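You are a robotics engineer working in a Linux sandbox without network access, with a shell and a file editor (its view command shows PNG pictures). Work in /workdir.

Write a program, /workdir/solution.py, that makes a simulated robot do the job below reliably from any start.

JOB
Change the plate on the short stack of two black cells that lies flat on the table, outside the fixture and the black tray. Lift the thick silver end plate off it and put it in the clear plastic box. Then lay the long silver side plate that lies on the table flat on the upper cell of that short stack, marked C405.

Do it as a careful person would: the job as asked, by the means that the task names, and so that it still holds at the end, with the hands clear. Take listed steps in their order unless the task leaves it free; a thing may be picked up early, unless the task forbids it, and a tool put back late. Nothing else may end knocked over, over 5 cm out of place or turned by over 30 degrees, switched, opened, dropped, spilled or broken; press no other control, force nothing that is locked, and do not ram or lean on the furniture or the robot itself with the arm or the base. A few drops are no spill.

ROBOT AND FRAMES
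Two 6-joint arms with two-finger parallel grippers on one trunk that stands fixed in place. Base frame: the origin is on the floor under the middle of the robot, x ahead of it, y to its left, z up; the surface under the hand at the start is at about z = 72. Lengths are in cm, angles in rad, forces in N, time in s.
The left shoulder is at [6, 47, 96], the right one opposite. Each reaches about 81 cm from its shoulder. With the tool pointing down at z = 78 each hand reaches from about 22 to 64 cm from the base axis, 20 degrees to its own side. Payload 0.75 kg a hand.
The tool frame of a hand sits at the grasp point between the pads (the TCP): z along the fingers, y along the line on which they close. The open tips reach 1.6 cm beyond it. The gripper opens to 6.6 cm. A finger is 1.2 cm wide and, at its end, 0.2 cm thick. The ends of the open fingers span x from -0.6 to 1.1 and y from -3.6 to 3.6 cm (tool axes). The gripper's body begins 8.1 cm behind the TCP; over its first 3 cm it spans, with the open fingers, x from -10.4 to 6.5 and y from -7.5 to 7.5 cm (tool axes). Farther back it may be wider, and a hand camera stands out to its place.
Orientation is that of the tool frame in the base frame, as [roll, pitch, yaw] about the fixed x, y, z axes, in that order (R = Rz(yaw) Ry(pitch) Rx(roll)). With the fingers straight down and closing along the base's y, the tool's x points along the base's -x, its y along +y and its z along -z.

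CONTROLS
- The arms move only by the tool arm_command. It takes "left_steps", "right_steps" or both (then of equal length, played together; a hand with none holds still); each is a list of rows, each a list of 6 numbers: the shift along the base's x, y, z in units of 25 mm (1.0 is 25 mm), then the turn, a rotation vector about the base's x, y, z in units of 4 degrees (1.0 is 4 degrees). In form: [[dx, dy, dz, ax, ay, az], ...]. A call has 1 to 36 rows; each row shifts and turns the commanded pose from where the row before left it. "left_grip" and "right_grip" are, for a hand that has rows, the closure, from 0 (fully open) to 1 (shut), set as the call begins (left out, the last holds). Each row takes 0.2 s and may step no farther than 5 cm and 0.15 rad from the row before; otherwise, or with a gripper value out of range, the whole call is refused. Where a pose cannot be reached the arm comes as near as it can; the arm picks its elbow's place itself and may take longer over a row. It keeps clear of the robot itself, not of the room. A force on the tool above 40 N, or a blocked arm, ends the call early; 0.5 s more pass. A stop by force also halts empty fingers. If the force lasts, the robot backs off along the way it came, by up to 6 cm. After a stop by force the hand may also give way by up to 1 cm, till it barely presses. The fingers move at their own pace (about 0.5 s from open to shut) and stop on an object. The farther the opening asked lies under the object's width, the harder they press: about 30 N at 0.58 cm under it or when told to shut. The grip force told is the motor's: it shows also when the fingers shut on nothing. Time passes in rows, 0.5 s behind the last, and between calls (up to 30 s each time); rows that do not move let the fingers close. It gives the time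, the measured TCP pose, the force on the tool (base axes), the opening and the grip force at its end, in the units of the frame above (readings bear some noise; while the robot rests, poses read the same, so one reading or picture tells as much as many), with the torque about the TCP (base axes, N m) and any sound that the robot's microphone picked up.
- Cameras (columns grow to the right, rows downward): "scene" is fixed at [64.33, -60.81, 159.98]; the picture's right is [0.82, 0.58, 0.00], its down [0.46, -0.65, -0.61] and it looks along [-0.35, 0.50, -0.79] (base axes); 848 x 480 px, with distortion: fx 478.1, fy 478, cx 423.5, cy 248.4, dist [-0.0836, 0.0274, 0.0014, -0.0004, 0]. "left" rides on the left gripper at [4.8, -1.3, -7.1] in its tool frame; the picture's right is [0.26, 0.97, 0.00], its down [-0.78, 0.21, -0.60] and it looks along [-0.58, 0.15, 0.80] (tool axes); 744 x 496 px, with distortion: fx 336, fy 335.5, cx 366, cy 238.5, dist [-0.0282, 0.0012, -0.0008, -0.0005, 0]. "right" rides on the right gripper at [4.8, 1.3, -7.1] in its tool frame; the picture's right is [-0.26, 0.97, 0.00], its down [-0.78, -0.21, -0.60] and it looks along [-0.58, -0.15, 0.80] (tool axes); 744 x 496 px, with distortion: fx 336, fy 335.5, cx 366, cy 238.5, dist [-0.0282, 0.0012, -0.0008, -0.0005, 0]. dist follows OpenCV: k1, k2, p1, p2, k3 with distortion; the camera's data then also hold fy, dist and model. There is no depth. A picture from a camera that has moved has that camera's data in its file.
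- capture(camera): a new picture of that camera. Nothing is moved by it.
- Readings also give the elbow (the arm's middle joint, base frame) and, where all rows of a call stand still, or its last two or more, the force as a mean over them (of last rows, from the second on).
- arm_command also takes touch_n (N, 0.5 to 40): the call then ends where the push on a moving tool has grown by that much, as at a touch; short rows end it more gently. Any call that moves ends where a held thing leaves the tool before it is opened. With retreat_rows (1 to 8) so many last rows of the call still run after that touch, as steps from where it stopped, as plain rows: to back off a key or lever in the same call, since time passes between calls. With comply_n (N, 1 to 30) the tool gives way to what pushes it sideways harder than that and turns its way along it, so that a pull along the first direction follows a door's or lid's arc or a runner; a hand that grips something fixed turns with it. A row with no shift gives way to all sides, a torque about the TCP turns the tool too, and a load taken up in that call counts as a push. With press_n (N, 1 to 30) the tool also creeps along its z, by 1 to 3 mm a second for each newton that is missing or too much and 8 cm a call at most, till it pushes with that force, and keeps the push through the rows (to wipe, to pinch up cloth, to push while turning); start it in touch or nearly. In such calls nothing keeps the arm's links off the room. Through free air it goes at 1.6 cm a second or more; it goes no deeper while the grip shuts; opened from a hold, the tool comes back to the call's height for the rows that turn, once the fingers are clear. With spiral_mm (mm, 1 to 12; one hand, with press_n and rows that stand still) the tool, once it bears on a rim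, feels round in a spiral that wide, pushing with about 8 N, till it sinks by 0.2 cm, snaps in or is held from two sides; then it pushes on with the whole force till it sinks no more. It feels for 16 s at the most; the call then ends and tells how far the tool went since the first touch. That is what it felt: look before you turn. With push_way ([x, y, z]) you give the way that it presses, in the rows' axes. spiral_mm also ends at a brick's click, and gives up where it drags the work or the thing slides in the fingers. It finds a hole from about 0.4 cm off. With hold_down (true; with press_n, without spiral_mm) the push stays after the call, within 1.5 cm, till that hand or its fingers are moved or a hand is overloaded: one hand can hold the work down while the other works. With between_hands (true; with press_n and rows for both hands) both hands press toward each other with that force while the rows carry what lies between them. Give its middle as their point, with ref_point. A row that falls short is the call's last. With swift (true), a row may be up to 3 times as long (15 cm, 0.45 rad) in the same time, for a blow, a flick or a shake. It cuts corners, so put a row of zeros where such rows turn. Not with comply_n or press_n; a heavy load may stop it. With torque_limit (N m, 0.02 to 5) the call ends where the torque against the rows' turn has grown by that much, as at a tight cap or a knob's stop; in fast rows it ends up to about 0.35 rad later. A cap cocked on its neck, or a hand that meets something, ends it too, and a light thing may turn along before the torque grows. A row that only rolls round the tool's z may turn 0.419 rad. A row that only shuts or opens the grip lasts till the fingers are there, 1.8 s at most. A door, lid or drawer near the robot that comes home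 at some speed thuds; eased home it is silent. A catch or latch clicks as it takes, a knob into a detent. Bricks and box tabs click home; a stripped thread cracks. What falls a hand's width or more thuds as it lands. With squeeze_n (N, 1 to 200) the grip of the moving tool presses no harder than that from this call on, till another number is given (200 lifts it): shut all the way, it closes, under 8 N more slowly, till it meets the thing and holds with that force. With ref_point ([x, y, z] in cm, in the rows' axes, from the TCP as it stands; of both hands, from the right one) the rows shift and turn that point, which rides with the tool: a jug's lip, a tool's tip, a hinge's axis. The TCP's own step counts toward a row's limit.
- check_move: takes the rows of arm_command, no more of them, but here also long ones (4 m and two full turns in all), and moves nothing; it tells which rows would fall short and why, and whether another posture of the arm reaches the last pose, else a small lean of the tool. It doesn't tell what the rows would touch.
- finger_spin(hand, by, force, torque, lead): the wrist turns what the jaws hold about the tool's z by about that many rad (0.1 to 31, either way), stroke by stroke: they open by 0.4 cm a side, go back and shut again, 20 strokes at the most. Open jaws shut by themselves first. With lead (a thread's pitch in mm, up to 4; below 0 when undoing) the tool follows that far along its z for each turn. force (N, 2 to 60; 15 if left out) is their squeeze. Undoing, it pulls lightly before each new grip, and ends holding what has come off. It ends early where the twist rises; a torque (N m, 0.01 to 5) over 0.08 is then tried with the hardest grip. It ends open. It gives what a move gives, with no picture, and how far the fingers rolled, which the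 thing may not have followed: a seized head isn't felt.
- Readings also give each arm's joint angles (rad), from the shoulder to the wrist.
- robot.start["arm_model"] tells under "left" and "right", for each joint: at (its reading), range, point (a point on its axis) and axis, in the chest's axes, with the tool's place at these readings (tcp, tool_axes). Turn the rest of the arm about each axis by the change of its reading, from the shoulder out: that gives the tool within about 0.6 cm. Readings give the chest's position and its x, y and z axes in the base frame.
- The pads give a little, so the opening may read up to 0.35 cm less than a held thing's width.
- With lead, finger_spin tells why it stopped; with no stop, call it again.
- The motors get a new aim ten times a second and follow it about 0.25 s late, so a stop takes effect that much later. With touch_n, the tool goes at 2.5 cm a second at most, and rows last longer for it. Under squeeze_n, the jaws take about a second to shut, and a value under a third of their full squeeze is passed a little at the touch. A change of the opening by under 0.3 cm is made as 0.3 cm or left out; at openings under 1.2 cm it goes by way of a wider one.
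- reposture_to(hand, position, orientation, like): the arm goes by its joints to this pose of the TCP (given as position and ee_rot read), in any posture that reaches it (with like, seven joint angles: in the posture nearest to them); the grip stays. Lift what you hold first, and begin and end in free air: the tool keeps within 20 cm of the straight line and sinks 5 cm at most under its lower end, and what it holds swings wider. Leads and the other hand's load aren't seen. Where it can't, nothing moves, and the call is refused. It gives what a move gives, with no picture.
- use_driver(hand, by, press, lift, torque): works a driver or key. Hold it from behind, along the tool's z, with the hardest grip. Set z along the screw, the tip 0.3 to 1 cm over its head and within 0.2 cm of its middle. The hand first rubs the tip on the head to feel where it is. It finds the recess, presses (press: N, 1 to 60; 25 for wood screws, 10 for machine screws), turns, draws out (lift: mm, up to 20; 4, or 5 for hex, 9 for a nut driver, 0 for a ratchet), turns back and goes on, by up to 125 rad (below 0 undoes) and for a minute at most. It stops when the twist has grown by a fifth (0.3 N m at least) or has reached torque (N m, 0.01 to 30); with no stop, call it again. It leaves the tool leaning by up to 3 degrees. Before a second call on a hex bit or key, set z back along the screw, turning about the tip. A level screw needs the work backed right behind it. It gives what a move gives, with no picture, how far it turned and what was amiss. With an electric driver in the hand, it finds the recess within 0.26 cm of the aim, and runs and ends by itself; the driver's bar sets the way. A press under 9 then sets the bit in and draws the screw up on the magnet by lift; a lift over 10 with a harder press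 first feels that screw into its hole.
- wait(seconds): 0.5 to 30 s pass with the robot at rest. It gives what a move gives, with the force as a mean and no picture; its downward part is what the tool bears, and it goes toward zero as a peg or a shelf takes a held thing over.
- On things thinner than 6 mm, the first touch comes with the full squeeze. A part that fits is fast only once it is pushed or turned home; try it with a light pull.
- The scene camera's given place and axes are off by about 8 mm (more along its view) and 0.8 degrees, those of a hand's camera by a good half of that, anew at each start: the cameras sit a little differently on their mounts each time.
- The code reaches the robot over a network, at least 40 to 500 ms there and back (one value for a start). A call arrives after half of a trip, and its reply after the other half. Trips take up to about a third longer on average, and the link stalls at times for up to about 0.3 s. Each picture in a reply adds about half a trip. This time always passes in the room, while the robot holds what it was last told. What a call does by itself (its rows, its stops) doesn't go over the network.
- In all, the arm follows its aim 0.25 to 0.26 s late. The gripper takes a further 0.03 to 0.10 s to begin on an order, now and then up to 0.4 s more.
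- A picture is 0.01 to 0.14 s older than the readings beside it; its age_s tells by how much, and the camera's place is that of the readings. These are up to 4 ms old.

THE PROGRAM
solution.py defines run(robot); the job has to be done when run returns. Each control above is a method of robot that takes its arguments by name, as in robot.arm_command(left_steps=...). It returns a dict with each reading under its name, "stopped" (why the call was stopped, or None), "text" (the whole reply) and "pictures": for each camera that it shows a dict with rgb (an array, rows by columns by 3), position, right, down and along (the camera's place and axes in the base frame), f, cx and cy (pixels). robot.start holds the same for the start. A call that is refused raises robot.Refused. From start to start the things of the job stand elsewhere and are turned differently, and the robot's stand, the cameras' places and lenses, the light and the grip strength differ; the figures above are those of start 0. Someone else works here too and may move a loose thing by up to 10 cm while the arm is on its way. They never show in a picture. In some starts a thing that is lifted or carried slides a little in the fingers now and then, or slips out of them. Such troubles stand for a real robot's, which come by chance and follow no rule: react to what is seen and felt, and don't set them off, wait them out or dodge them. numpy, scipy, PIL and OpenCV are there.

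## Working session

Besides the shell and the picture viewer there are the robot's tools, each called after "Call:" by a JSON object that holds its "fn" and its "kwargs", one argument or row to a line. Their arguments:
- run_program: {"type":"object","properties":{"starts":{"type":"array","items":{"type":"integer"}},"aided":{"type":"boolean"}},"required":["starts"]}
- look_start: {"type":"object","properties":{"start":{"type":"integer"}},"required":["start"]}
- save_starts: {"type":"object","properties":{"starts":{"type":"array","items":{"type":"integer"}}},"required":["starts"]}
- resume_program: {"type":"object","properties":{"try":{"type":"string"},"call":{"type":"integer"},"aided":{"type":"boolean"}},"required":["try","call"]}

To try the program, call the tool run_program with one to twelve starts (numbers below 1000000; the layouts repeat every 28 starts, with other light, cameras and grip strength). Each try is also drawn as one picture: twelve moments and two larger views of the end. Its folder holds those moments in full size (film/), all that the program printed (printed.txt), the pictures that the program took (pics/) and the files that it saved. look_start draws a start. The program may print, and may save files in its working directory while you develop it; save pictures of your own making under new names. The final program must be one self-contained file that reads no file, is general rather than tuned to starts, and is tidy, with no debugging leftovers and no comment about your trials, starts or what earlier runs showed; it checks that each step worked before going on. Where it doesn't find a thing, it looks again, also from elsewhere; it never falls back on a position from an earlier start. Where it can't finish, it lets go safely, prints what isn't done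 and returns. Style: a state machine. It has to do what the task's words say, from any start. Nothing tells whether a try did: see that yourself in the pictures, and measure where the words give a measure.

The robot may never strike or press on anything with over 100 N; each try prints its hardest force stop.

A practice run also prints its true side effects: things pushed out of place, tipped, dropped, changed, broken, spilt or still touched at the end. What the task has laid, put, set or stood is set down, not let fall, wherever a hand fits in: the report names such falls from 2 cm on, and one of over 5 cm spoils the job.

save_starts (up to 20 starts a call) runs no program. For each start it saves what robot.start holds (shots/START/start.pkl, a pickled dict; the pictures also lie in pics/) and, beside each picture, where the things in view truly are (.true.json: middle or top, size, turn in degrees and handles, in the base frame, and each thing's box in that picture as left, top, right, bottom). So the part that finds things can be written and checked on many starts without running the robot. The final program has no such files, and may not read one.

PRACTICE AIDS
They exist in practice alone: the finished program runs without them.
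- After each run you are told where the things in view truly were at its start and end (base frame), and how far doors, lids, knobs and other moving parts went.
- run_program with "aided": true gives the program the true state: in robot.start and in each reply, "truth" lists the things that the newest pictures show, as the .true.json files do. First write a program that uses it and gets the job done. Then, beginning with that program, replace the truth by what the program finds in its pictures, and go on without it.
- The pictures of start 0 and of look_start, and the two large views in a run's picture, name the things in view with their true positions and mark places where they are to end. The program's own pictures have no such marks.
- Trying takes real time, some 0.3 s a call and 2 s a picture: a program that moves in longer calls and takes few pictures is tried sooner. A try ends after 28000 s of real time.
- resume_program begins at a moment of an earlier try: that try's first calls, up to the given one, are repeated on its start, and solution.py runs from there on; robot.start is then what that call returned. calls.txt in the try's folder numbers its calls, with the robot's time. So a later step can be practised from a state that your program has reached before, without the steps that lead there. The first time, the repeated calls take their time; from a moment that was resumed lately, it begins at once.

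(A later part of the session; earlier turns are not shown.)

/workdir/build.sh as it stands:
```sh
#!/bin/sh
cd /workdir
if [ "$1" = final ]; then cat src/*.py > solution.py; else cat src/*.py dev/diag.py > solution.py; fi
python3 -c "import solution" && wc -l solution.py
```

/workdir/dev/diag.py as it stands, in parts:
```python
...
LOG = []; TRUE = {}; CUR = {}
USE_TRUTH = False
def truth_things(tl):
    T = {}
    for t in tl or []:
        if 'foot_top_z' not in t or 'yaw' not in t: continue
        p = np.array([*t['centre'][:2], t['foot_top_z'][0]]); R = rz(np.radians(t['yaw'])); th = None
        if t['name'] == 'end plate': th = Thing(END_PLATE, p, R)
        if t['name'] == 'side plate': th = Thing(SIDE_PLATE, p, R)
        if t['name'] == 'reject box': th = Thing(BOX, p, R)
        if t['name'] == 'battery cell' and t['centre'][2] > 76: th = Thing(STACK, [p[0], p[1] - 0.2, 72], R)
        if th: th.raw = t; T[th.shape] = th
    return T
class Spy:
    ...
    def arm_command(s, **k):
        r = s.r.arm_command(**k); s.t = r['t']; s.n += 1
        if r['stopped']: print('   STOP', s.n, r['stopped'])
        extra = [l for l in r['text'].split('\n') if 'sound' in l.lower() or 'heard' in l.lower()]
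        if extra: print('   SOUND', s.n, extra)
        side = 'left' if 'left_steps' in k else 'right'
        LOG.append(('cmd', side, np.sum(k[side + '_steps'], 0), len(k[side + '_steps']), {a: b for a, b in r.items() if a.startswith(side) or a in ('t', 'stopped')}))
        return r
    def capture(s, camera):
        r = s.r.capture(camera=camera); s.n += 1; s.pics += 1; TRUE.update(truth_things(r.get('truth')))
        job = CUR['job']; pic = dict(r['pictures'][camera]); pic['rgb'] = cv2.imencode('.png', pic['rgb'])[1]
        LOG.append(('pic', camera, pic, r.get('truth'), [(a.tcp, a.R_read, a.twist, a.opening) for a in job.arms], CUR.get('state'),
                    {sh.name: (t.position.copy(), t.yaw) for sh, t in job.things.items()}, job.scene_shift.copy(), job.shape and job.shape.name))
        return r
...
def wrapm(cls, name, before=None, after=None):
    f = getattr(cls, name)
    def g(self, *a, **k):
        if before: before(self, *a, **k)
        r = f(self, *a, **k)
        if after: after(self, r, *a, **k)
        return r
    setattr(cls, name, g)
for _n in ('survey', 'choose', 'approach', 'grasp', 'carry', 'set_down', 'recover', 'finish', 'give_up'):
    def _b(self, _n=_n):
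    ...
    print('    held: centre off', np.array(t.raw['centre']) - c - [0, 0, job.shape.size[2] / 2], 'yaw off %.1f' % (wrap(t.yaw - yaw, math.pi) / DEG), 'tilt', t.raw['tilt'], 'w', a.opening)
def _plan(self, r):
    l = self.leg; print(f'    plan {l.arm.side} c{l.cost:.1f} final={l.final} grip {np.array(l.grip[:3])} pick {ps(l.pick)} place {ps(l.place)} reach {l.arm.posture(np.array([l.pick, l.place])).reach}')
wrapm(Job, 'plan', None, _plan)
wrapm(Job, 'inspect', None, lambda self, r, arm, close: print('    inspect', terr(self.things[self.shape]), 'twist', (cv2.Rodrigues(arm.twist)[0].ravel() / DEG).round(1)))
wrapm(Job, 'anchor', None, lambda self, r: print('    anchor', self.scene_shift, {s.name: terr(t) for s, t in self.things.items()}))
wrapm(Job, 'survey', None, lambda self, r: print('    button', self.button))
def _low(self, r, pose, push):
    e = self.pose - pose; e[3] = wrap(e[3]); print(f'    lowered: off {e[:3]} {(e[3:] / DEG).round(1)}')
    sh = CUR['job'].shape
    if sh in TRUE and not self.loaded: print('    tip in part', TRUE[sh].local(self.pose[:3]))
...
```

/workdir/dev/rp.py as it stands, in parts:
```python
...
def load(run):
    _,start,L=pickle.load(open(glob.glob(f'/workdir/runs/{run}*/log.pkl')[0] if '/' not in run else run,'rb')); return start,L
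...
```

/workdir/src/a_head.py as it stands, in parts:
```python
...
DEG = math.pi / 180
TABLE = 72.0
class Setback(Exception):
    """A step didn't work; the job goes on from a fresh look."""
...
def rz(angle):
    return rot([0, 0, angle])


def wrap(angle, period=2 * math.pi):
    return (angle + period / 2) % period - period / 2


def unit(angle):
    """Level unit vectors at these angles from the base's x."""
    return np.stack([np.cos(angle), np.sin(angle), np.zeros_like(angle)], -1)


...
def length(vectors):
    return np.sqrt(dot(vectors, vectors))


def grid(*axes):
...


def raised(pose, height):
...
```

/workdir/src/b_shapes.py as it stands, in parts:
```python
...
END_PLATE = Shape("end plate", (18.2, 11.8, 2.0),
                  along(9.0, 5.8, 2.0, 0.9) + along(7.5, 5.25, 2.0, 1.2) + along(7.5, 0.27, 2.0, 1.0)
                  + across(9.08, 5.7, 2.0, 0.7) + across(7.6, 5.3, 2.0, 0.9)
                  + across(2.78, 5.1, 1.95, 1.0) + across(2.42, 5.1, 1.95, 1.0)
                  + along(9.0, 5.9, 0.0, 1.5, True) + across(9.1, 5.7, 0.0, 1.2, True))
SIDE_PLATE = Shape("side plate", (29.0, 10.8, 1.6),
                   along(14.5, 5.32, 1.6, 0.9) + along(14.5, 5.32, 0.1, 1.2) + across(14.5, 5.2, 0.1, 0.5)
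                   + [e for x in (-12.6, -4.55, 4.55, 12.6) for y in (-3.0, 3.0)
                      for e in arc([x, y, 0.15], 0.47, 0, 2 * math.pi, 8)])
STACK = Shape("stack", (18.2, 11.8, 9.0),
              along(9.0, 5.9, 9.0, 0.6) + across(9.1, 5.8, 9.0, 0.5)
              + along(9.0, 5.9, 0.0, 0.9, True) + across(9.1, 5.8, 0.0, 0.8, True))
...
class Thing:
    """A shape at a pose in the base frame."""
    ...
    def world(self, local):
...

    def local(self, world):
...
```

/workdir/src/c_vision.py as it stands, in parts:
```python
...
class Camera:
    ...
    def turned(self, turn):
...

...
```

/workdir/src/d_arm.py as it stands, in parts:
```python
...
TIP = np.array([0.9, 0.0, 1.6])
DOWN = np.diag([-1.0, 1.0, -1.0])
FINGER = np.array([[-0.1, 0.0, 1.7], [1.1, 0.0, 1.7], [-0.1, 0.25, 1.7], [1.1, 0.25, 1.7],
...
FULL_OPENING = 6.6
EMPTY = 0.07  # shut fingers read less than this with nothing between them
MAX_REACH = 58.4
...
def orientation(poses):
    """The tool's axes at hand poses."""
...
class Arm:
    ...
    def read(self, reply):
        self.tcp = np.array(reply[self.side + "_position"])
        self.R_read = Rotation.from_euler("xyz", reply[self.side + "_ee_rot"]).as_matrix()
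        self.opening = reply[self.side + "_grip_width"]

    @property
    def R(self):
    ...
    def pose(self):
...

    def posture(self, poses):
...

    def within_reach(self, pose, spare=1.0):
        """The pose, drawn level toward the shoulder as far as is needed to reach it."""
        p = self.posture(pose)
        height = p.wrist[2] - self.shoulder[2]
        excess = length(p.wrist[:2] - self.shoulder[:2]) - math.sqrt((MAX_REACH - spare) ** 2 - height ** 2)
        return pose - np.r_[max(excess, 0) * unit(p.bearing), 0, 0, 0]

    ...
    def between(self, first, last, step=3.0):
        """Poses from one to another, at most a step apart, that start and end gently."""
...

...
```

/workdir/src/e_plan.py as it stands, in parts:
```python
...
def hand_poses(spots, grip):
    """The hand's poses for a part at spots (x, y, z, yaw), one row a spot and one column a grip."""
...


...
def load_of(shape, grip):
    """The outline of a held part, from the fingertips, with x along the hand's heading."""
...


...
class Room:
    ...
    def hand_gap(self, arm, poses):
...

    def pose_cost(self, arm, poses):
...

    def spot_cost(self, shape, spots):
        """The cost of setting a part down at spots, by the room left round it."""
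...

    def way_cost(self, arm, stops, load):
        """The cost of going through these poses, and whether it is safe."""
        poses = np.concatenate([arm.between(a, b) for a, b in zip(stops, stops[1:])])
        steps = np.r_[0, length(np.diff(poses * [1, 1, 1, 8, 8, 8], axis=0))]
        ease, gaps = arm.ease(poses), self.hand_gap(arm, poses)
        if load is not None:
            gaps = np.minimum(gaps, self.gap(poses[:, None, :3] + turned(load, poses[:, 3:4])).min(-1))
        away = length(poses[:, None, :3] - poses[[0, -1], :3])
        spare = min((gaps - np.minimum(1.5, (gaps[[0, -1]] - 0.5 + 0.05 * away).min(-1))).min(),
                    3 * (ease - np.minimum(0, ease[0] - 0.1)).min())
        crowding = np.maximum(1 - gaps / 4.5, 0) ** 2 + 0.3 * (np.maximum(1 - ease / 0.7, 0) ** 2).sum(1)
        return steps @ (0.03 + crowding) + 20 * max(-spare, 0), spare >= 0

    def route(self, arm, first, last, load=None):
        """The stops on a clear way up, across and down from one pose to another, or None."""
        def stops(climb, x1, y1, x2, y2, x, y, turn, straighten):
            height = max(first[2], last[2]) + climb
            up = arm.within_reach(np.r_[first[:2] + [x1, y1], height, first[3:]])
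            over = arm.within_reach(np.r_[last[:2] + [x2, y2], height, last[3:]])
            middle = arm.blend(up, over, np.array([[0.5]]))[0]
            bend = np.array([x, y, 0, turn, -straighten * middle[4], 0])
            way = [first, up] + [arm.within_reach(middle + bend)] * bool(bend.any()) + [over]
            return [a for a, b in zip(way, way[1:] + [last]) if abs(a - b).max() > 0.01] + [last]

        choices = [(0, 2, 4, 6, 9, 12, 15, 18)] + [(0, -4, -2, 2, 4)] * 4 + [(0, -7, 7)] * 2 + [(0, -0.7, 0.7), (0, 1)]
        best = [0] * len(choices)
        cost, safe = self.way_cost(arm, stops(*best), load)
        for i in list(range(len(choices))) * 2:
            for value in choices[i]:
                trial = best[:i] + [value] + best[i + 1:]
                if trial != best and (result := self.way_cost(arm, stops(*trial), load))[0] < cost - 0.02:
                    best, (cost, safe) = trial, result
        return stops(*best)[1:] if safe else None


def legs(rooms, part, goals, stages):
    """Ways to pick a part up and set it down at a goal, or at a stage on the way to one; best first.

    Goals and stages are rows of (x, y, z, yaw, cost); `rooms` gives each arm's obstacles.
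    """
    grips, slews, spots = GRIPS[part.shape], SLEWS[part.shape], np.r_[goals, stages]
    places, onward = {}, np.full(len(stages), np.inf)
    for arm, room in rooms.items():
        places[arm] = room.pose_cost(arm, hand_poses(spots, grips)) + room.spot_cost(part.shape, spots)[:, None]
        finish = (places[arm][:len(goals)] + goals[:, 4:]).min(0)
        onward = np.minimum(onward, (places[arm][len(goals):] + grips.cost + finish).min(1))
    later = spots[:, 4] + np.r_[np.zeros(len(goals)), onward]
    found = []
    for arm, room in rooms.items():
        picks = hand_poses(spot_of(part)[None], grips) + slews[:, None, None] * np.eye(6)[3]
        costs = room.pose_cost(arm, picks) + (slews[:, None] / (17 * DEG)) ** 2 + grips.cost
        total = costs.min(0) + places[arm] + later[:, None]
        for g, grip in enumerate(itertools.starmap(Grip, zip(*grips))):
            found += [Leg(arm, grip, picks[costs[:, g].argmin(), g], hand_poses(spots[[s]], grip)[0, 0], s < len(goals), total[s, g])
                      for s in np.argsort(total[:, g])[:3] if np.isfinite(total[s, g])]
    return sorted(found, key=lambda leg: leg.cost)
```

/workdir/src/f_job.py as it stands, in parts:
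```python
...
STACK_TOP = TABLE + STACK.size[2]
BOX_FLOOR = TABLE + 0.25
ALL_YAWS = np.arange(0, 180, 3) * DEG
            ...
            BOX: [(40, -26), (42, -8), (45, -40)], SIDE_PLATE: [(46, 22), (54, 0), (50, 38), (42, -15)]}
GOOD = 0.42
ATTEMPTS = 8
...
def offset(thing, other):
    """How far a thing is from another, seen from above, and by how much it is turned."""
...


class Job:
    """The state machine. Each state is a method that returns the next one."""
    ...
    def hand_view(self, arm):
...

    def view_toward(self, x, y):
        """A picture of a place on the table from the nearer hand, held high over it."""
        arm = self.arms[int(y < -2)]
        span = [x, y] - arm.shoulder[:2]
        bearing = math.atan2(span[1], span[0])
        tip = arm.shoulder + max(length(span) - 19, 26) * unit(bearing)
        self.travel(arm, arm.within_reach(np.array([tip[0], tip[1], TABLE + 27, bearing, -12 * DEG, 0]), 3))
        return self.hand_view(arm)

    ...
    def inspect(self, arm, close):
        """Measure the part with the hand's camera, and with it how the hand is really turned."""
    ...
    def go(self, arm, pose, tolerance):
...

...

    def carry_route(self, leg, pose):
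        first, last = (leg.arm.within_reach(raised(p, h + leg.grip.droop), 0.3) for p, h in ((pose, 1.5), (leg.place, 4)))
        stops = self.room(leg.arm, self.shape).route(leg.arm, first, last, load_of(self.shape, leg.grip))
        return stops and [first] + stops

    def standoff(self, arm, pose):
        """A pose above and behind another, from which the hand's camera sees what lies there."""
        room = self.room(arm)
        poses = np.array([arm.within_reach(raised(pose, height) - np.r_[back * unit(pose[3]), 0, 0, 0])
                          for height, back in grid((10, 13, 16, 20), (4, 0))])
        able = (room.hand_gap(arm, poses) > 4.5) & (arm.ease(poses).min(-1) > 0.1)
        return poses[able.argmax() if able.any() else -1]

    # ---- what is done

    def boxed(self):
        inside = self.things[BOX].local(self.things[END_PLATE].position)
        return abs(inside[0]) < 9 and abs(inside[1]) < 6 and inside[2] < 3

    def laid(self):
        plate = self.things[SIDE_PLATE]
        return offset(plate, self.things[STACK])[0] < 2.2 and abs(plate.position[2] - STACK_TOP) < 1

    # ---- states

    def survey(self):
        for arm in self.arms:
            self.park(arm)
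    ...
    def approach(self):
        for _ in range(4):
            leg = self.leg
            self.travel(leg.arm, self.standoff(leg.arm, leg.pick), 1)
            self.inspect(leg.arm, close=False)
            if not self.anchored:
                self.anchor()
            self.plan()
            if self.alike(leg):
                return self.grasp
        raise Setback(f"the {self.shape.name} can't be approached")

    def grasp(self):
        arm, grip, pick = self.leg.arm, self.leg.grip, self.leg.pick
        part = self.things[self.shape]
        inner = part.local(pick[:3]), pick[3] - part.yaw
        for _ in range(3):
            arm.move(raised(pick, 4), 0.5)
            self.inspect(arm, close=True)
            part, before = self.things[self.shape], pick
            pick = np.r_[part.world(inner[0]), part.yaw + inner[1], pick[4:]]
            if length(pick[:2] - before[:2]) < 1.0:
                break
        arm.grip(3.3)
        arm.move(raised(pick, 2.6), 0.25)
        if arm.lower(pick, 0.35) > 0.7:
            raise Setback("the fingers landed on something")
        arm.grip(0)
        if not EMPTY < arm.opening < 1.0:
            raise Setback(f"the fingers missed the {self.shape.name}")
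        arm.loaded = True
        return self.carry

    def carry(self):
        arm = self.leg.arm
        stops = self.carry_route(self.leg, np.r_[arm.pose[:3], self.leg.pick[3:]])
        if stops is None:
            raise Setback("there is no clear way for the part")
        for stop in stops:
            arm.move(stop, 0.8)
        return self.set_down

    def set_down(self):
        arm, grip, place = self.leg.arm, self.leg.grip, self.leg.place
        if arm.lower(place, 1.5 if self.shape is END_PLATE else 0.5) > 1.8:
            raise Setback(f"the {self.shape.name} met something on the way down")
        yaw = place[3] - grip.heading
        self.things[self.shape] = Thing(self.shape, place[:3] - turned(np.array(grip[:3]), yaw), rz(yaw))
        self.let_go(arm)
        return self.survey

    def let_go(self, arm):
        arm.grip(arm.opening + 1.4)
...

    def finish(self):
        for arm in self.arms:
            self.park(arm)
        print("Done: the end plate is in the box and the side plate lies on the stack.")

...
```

```bash
cd /workdir && cp -r src src_v1 && python3 - <<'E'
import re
p='src/d_arm.py'; s=open(p).read()
a=s.index('    def within_reach(')
s=s[:a]+'''    def within_reach(self, pose, reach=MAX_REACH - 1):
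        """The pose, drawn level toward the shoulder until the wrist is no farther from it than `reach`."""
        p = self.posture(pose)
        height = p.wrist[2] - self.shoulder[2]
        excess = length(p.wrist[:2] - self.shoulder[:2]) - math.sqrt(max(reach ** 2 - height ** 2, 400))
        return pose - np.r_[max(excess, 0) * unit(p.bearing), 0, 0, 0]

    def drawn_in(self, pose, start):
        """The pose, drawn in by a share of its height over a start.

        The joints' friction reads as a large force when a stretched arm rises without bending its elbow.
        """
        climb = max(pose[2] - start[2], 0)
        return self.within_reach(pose, np.clip(self.posture(start).reach - 0.3 * climb, 51, MAX_REACH - 1))

    def blend(self, first, last, count):
        """Poses from one to another: the wrist goes straight and the hand is never wound up."""
        ends, shares = np.array([first, last]), np.linspace(0, 1, count)[:, None]
        p = self.posture(ends)
        ends[:, 3] = p.bearing + wrap(ends[:, 3] - p.bearing)
        poses = ends[0] + shares * (ends[1] - ends[0])
        poses[:, :3] += p.wrist[0] + shares * (p.wrist[1] - p.wrist[0]) - self.posture(poses).wrist
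        return poses

    def rows_to(self, pose):
        """Rows that lead from the measured pose to another: gentle at both ends, and slow at full stretch."""
        poses = self.blend(self.pose, pose, 200)
        way = np.r_[0, np.cumsum(length(np.diff(poses * [1, 1, 1, 28, 28, 28], axis=0)))]
        pace = np.minimum(np.interp(self.posture(poses).reach, [52, 55.5], [2.2 if self.loaded else 3.5, 0.45]),
                          0.5 + np.sqrt(np.minimum(way, way[-1] - way)))
        times = np.r_[0, np.cumsum(np.diff(way) / pace[1:])]
        ticks = np.linspace(0, times[-1], math.ceil(times[-1] + 0.01) + 1)
        poses = np.stack([np.interp(ticks, times, column) for column in poses.T], 1)
        R = orientation(poses)
        turns = Rotation.from_matrix(R[1:] @ np.swapaxes(R[:-1], 1, 2)).as_rotvec()
        return np.c_[np.diff(poses[:, :3] - R @ TIP, axis=0) / 2.5, turns / (4 * DEG)]

    def send(self, rows):
        """Play rows; tells why the robot stopped them, if it did."""
        for i in range(0, len(rows), 36):
            call = {self.side + "_steps": rows[i:i + 36].tolist(), self.side + "_grip": self.closure}
            try:
                reply = self.robot.arm_command(**call)
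            except self.robot.Refused as refusal:
                raise Setback(f"a move was refused: {refusal}")
            self.read(reply)
            if self.loaded and self.opening < EMPTY:
                self.loaded = False
                raise Setback("the part slipped out of the fingers")
            if reply["stopped"]:
                return reply["stopped"]
        return None

    def follow(self, pose):
        """Head for a pose once; the rows start from the measured pose, which makes up for the joints' sag."""
        for _ in range(3):
            stopped = self.send(self.rows_to(pose))
            if not stopped:
                return
        raise Setback(f"the {self.side} arm was stopped: {stopped}")

    def move(self, pose, tolerance):
        """Go to a pose and correct until the hand is there; being a little high does no harm."""
        for _ in range(6):
            self.follow(pose)
            if self.is_at(pose, tolerance):
                return

    def is_at(self, pose, tolerance):
        error = self.pose - pose
        error[3] = wrap(error[3])
        return (length(error[:2]) < tolerance and -0.4 - tolerance / 2 < error[2] < 1 + 2 * tolerance
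                and length(error[3:]) < (1 + 3 * tolerance) * DEG)

    def rise(self, pose, slack):
        """Go up to a pose from rest on something, aiming higher by the slack that the soft joints will take up."""
        self.follow(self.within_reach(raised(pose, slack), self.posture(pose).reach))

    def lower(self, pose):
        """Go down toward a pose until the hand bears on something; tells how far above it that was."""
        free_push, lost = None, 0.0
        for _ in range(24):
            before = self.pose
            step = np.clip(before[2] - pose[2] - 1.5, 0.6, 2.5)
            aim = before if free_push is not None and lost else pose
            stopped = self.send(self.rows_to(np.r_[aim[:2], before[2] - step, aim[3:]]))
            sunk, above = before[2] - self.pose[2], self.pose[2] - pose[2]
            lost = 0.0 if sunk > step / 2 else lost + step - sunk
            if free_push is None and not lost:
                free_push = self.push
            pressing = free_push is not None and self.push > free_push + 14
            if stopped or pressing or above < -1.5 or lost > (0.35 if above < 0.6 else 3.5 if free_push is None else 2):
                break
        return above

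    def grip(self, opening):
        """Set the fingers' opening and wait for them."""
        self.loaded = False
        self.closure = 1 - opening / FULL_OPENING
        self.send(np.zeros((4, 6)))

'''
s=s.replace('''        self.opening = reply[self.side + "_grip_width"]
''','''        self.opening = reply[self.side + "_grip_width"]
        self.push = reply[self.side + "_ft_force"][2]
''')
open(p,'w').write(s)

p='src/e_plan.py'; s=open(p).read()
s=s.replace('''        poses = np.concatenate([arm.between(a, b) for a, b in zip(stops, stops[1:])])
''','''        poses = np.concatenate([arm.blend(a, b, 3 + int(length((b - a)[:3]) / 2 + 10 * abs(wrap(b[3] - a[3]))))
                                for a, b in zip(stops, stops[1:])])
''')
a=s.index('        def stops(climb'); b=s.index('        best = [0] * len(choices)')
s=s[:a]+'''        bearing = arm.posture(first).bearing

        def stops(climb, aside, out, x2, y2, x, y, turn, straighten):
            height = max(first[2], last[2]) + climb
            x1, y1, _ = turned(np.array([out, aside, 0]), bearing)
            up = arm.drawn_in(np.r_[first[:2] + [x1, y1], height, first[3:]], first)
            over = arm.within_reach(np.r_[last[:2] + [x2, y2], height, last[3:]])
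            middle = arm.blend(up, over, 3)[1]
            bend = np.array([x, y, 0, turn, -straighten * middle[4], 0])
            way = [first, up] + [arm.within_reach(middle + bend)] * bool(bend.any()) + [over]
            return [a for a, b in zip(way, way[1:] + [last]) if abs(a - b).max() > 0.01] + [last]

        choices = [(0, 2, 4, 6, 9, 12, 15, 18), (0, -9, -6, -3, 3, 6, 9)] + [(0, -4, -2, 2, 4)] * 3
        choices += [(0, -7, 7), (0, -7, 7), (0, -0.7, 0.7), (0, 1)]
'''+s[b:]
a=s.index('    def route(')
s=s[:a]+'''    def place_costs(self, arm, shape, spots, grips):
        """The cost of setting a part down at spots (x, y, z, yaw, cost), one row a spot and one column a grip."""
        return self.pose_cost(arm, hand_poses(spots, grips)) + self.spot_cost(shape, spots)[:, None] + spots[:, 4:]

'''+s[a:]
s=s.replace('''        places[arm] = room.pose_cost(arm, hand_poses(spots, grips)) + room.spot_cost(part.shape, spots)[:, None]
        finish = (places[arm][:len(goals)] + goals[:, 4:]).min(0)
        onward = np.minimum(onward, (places[arm][len(goals):] + grips.cost + finish).min(1))
    later = spots[:, 4] + np.r_[np.zeros(len(goals)), onward]
''','''        places[arm] = room.place_costs(arm, part.shape, spots, grips)
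        finish = places[arm][:len(goals)].min(0) + grips.cost
        onward = np.minimum(onward, (places[arm][len(goals):] + finish).min(1) - stages[:, 4])
    later = np.r_[np.zeros(len(goals)), onward]
''')
open(p,'w').write(s)

p='src/f_job.py'; s=open(p).read()
s=s.replace("TABLE + 27, bearing, -12 * DEG, 0]), 3))","TABLE + 27, bearing, -12 * DEG, 0]), 55))")
s=s.replace("BOX_FLOOR = TABLE + 0.25","BOX_FLOOR = TABLE + 0.4")
a=s.index('    def carry_route('); b=s.index('    # ---- what is done')
s=s[:a]+'''    def carry_route(self, leg, pose):
        first = raised(pose, 1.5 + leg.grip.droop)
        last = leg.arm.within_reach(raised(leg.place, 4 + leg.grip.droop), MAX_REACH - 0.3)
        return self.room(leg.arm, self.shape).route(leg.arm, first, last, load_of(self.shape, leg.grip))

    def reroute(self, spots):
        """Choose another place for the part in the hand."""
        arm, grip = self.leg.arm, self.leg.grip
        costs = self.room(arm, self.shape).place_costs(arm, self.shape, spots, grip)[:, 0]
        for i in np.argsort(costs)[:8]:
            leg = self.leg._replace(place=hand_poses(spots[[i]], grip)[0, 0])
            if np.isfinite(costs[i]) and self.carry_route(leg, arm.pose):
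                self.leg = leg
                return True
        return False

    def viewpoint(self, arm, thing, heading):
        """A pose, with about this heading, from which the hand's camera sees all of a thing."""
        farther, turn, lean = grid((0, 4, 8, 14), np.arange(-60, 61, 15) * DEG, np.arange(0, 41, 10) * DEG).T
        poses = np.c_[np.zeros((len(lean), 3)), heading + turn, lean, 0 * lean]
        distance = 10 + 0.9 * thing.shape.size[0] + farther
        poses[:, :3] = thing.position - np.einsum("nij,nj->ni", orientation(poses), LENS + distance[:, None] * SIGHT - TIP)
        room = self.room(arm)
        cost = room.pose_cost(arm, poses) + 4 * np.maximum(1 - room.hand_gap(arm, poses) / 7, 0) ** 2 * 4
        return poses[np.argmin(cost + farther / 15 + turn ** 2 + 2 * lean ** 2)]

'''+s[b:]
s=s.replace("self.standoff(leg.arm, leg.pick), 1)","self.viewpoint(leg.arm, self.things[self.shape], leg.pick[3]), 1.5)")
a=s.index('    def grasp(')
s=s[:a]+'''    def grasp(self):
        arm, pick = self.leg.arm, self.leg.pick
        part = self.things[self.shape]
        inner = part.local(pick[:3]), pick[3] - part.yaw
        self.go(arm, arm.within_reach(raised(pick, 4.5), MAX_REACH - 0.3), 0.6)
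        for _ in range(3):
            self.inspect(arm, close=True)
            part, before = self.things[self.shape], pick
            pick = np.r_[part.world(inner[0]), part.yaw + inner[1], pick[4:]]
            if length(pick[:2] - before[:2]) < 1.0:
                break
            arm.move(raised(pick, 4.5), 0.6)
        arm.grip(4.2)
        arm.move(raised(pick, 2.8), 0.25)
        if arm.lower(pick) > 0.7:
            raise Setback("the fingers landed on something")
        arm.grip(0)
        if not EMPTY < arm.opening < 1.0:
            raise Setback(f"the fingers missed the {self.shape.name}")
        arm.loaded = True
        self.leg = self.leg._replace(pick=np.r_[arm.pose[:3], pick[3:]])
        return self.lift

    def lift(self):
        arm = self.leg.arm
        stops = self.carry_route(self.leg, self.leg.pick)
        if stops is None:
            raise Setback("there is no clear way for the part")
        arm.rise(stops[0], SLACK[self.shape])
        self.stops = stops[1:] if arm.is_at(stops[0], 2) else stops
        return self.carry

    def carry(self):
        for stop in self.stops:
            self.leg.arm.move(stop, 1)
        return self.set_down

    def set_down(self):
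        arm, grip, place = self.leg.arm, self.leg.grip, self.leg.place
        if arm.lower(place) > 1.8:
            raise Setback(f"the {self.shape.name} met something on the way down")
        yaw = place[3] - grip.heading
        self.things[self.shape] = Thing(self.shape, place[:3] - turned(np.array(grip[:3]), yaw), rz(yaw))
        self.let_go(arm)
        return self.survey

    def let_go(self, arm):
        arm.grip(arm.opening + 1.4)
        arm.rise(arm.drawn_in(raised(arm.pose, 3), arm.pose), 2.5)
        arm.grip(FULL_OPENING)

    def recover(self):
        for arm in self.arms:
            if arm.loaded:
                arm.lower(np.r_[arm.pose[:2], TABLE, arm.pose[3:]])
            if arm.closure > 0:
                self.let_go(arm)
        return self.survey if self.setbacks < ATTEMPTS else self.give_up

'''+s[s.index('    def finish('):]
s=s.replace("GOOD = 0.42","SLACK = {END_PLATE: 4.5, SIDE_PLATE: 3.0}\nGOOD = 0.42")
open(p,'w').write(s)
p='src/d_arm.py'; s=open(p).read()
s=s.replace("DOWN = np.diag","LENS = np.array([4.8, 0.0, -7.1])\nSIGHT = np.array([-0.42, 0.0, 0.91])  # a line of sight that passes between the open fingers\nDOWN = np.diag",1)
open(p,'w').write(s)

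p='dev/diag.py'; s=open(p).read()
s=s.replace("if t['name'] == 'battery cell' and t['centre'][2] > 76:","if t['name'] == 'battery cell' and 77.5 < t['centre'][2] < 80 and abs(t['centre'][1]) < 15 and t['centre'][0] < 64 and t.get('tilt', 0) < 20:")
s=s.replace("'grasp', 'carry',","'grasp', 'lift', 'carry',")
s=s.replace("def _low(self, r, pose, push):","def _low(self, r, pose):")
s=s.replace("USE_TRUTH = False","USE_TRUTH = True")
s=s.replace("def _plan(self, r):",'''if USE_TRUTH:
    def _find(self, shape, scene): self.things[shape] = copy.deepcopy(TRUE[shape]); self.things[shape].shape = shape
    def _inspect(self, arm, close):
        self.hand_view(arm); old = self.things[self.shape]
        if not close: self.robot.capture('scene')
        _find(self, self.shape, None); d, y = offset(self.things[self.shape], old)
        if d > 1: print('    MOVED', d, y / DEG)
        if d > 3 and close: raise Setback('moved')
        if abs(wrap(self.things[self.shape].yaw - old.yaw)) > 2: self.things[self.shape].R = self.things[self.shape].R @ rz(math.pi)
    Job.find = _find; Job.inspect = _inspect; Job.anchor = lambda self: None
    red_button = lambda *a: TRUE[STACK].position + [-2.9, 49.8, 8]
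    ATTEMPTS = 3
def _plan(self, r):''')
s=s.replace("wrapm(Job, 'inspect', None,","if not USE_TRUTH: wrapm(Job, 'inspect', None,").replace("wrapm(Job, 'anchor', None,","if not USE_TRUTH: wrapm(Job, 'anchor', None,").replace("wrapm(Job, 'survey', None,","if not USE_TRUTH: wrapm(Job, 'survey', None,")
s=s.replace("print('   STOP', s.n, r['stopped'])","print('   STOP', s.n, r['stopped'][:90])")
open(p,'w').write(s)
E
./build.sh; python3 -c "
import json
for t in json.load(open('shots/11/pics/000_scene.true.json')): print(t)" | cut -c1-220
```

```text
1170 solution.py
time_s
things
```

```bash
cd /workdir && python3 - <<'E'
import json,collections
c=collections.Counter()
for s in range(28):
    for t in json.load(open(f'shots/{s}/pics/000_scene.true.json'))['things']:
        if s in(11,): print({k:v for k,v in t.items() if k!='box'})
        if t['name']=='battery cell': c[(round(t['centre'][2],1),t.get('tilt'),t.get('yaw'))]+=1
print(c)
E
```

```text
{'name': 'end plate', 'centre': [49.8, -3.0, 82.0], 'size': [18.2, 11.8, 2.0], 'yaw': -90.0, 'tilt': 0, 'foot_top_z': [81.0, 83.0]}
{'name': 'reject box', 'centre': [35.4, -29.0, 80.1], 'size': [32.1, 24.1, 16.2], 'yaw': -10.0, 'tilt': 0, 'foot_top_z': [72.0, 88.2]}
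{'name': 'side plate', 'centre': [34.6, 20.1, 72.8], 'size': [29.0, 10.8, 1.6], 'yaw': -49.0, 'tilt': 0, 'foot_top_z': [72.0, 73.6]}
{'name': 'battery cell', 'centre': [48.0, -2.8, 78.7], 'size': [18.2, 12.2, 4.5], 'yaw': 0.0, 'tilt': 0, 'foot_top_z': [76.5, 81.0]}
{'name': 'battery cell', 'centre': [48.0, -2.8, 74.2], 'size': [18.2, 12.2, 4.5], 'yaw': 0.0, 'tilt': 0, 'foot_top_z': [72.0, 76.5]}
Counter({(78.7, 0, 0.0): 28, (74.2, 0, 0.0): 20})
```

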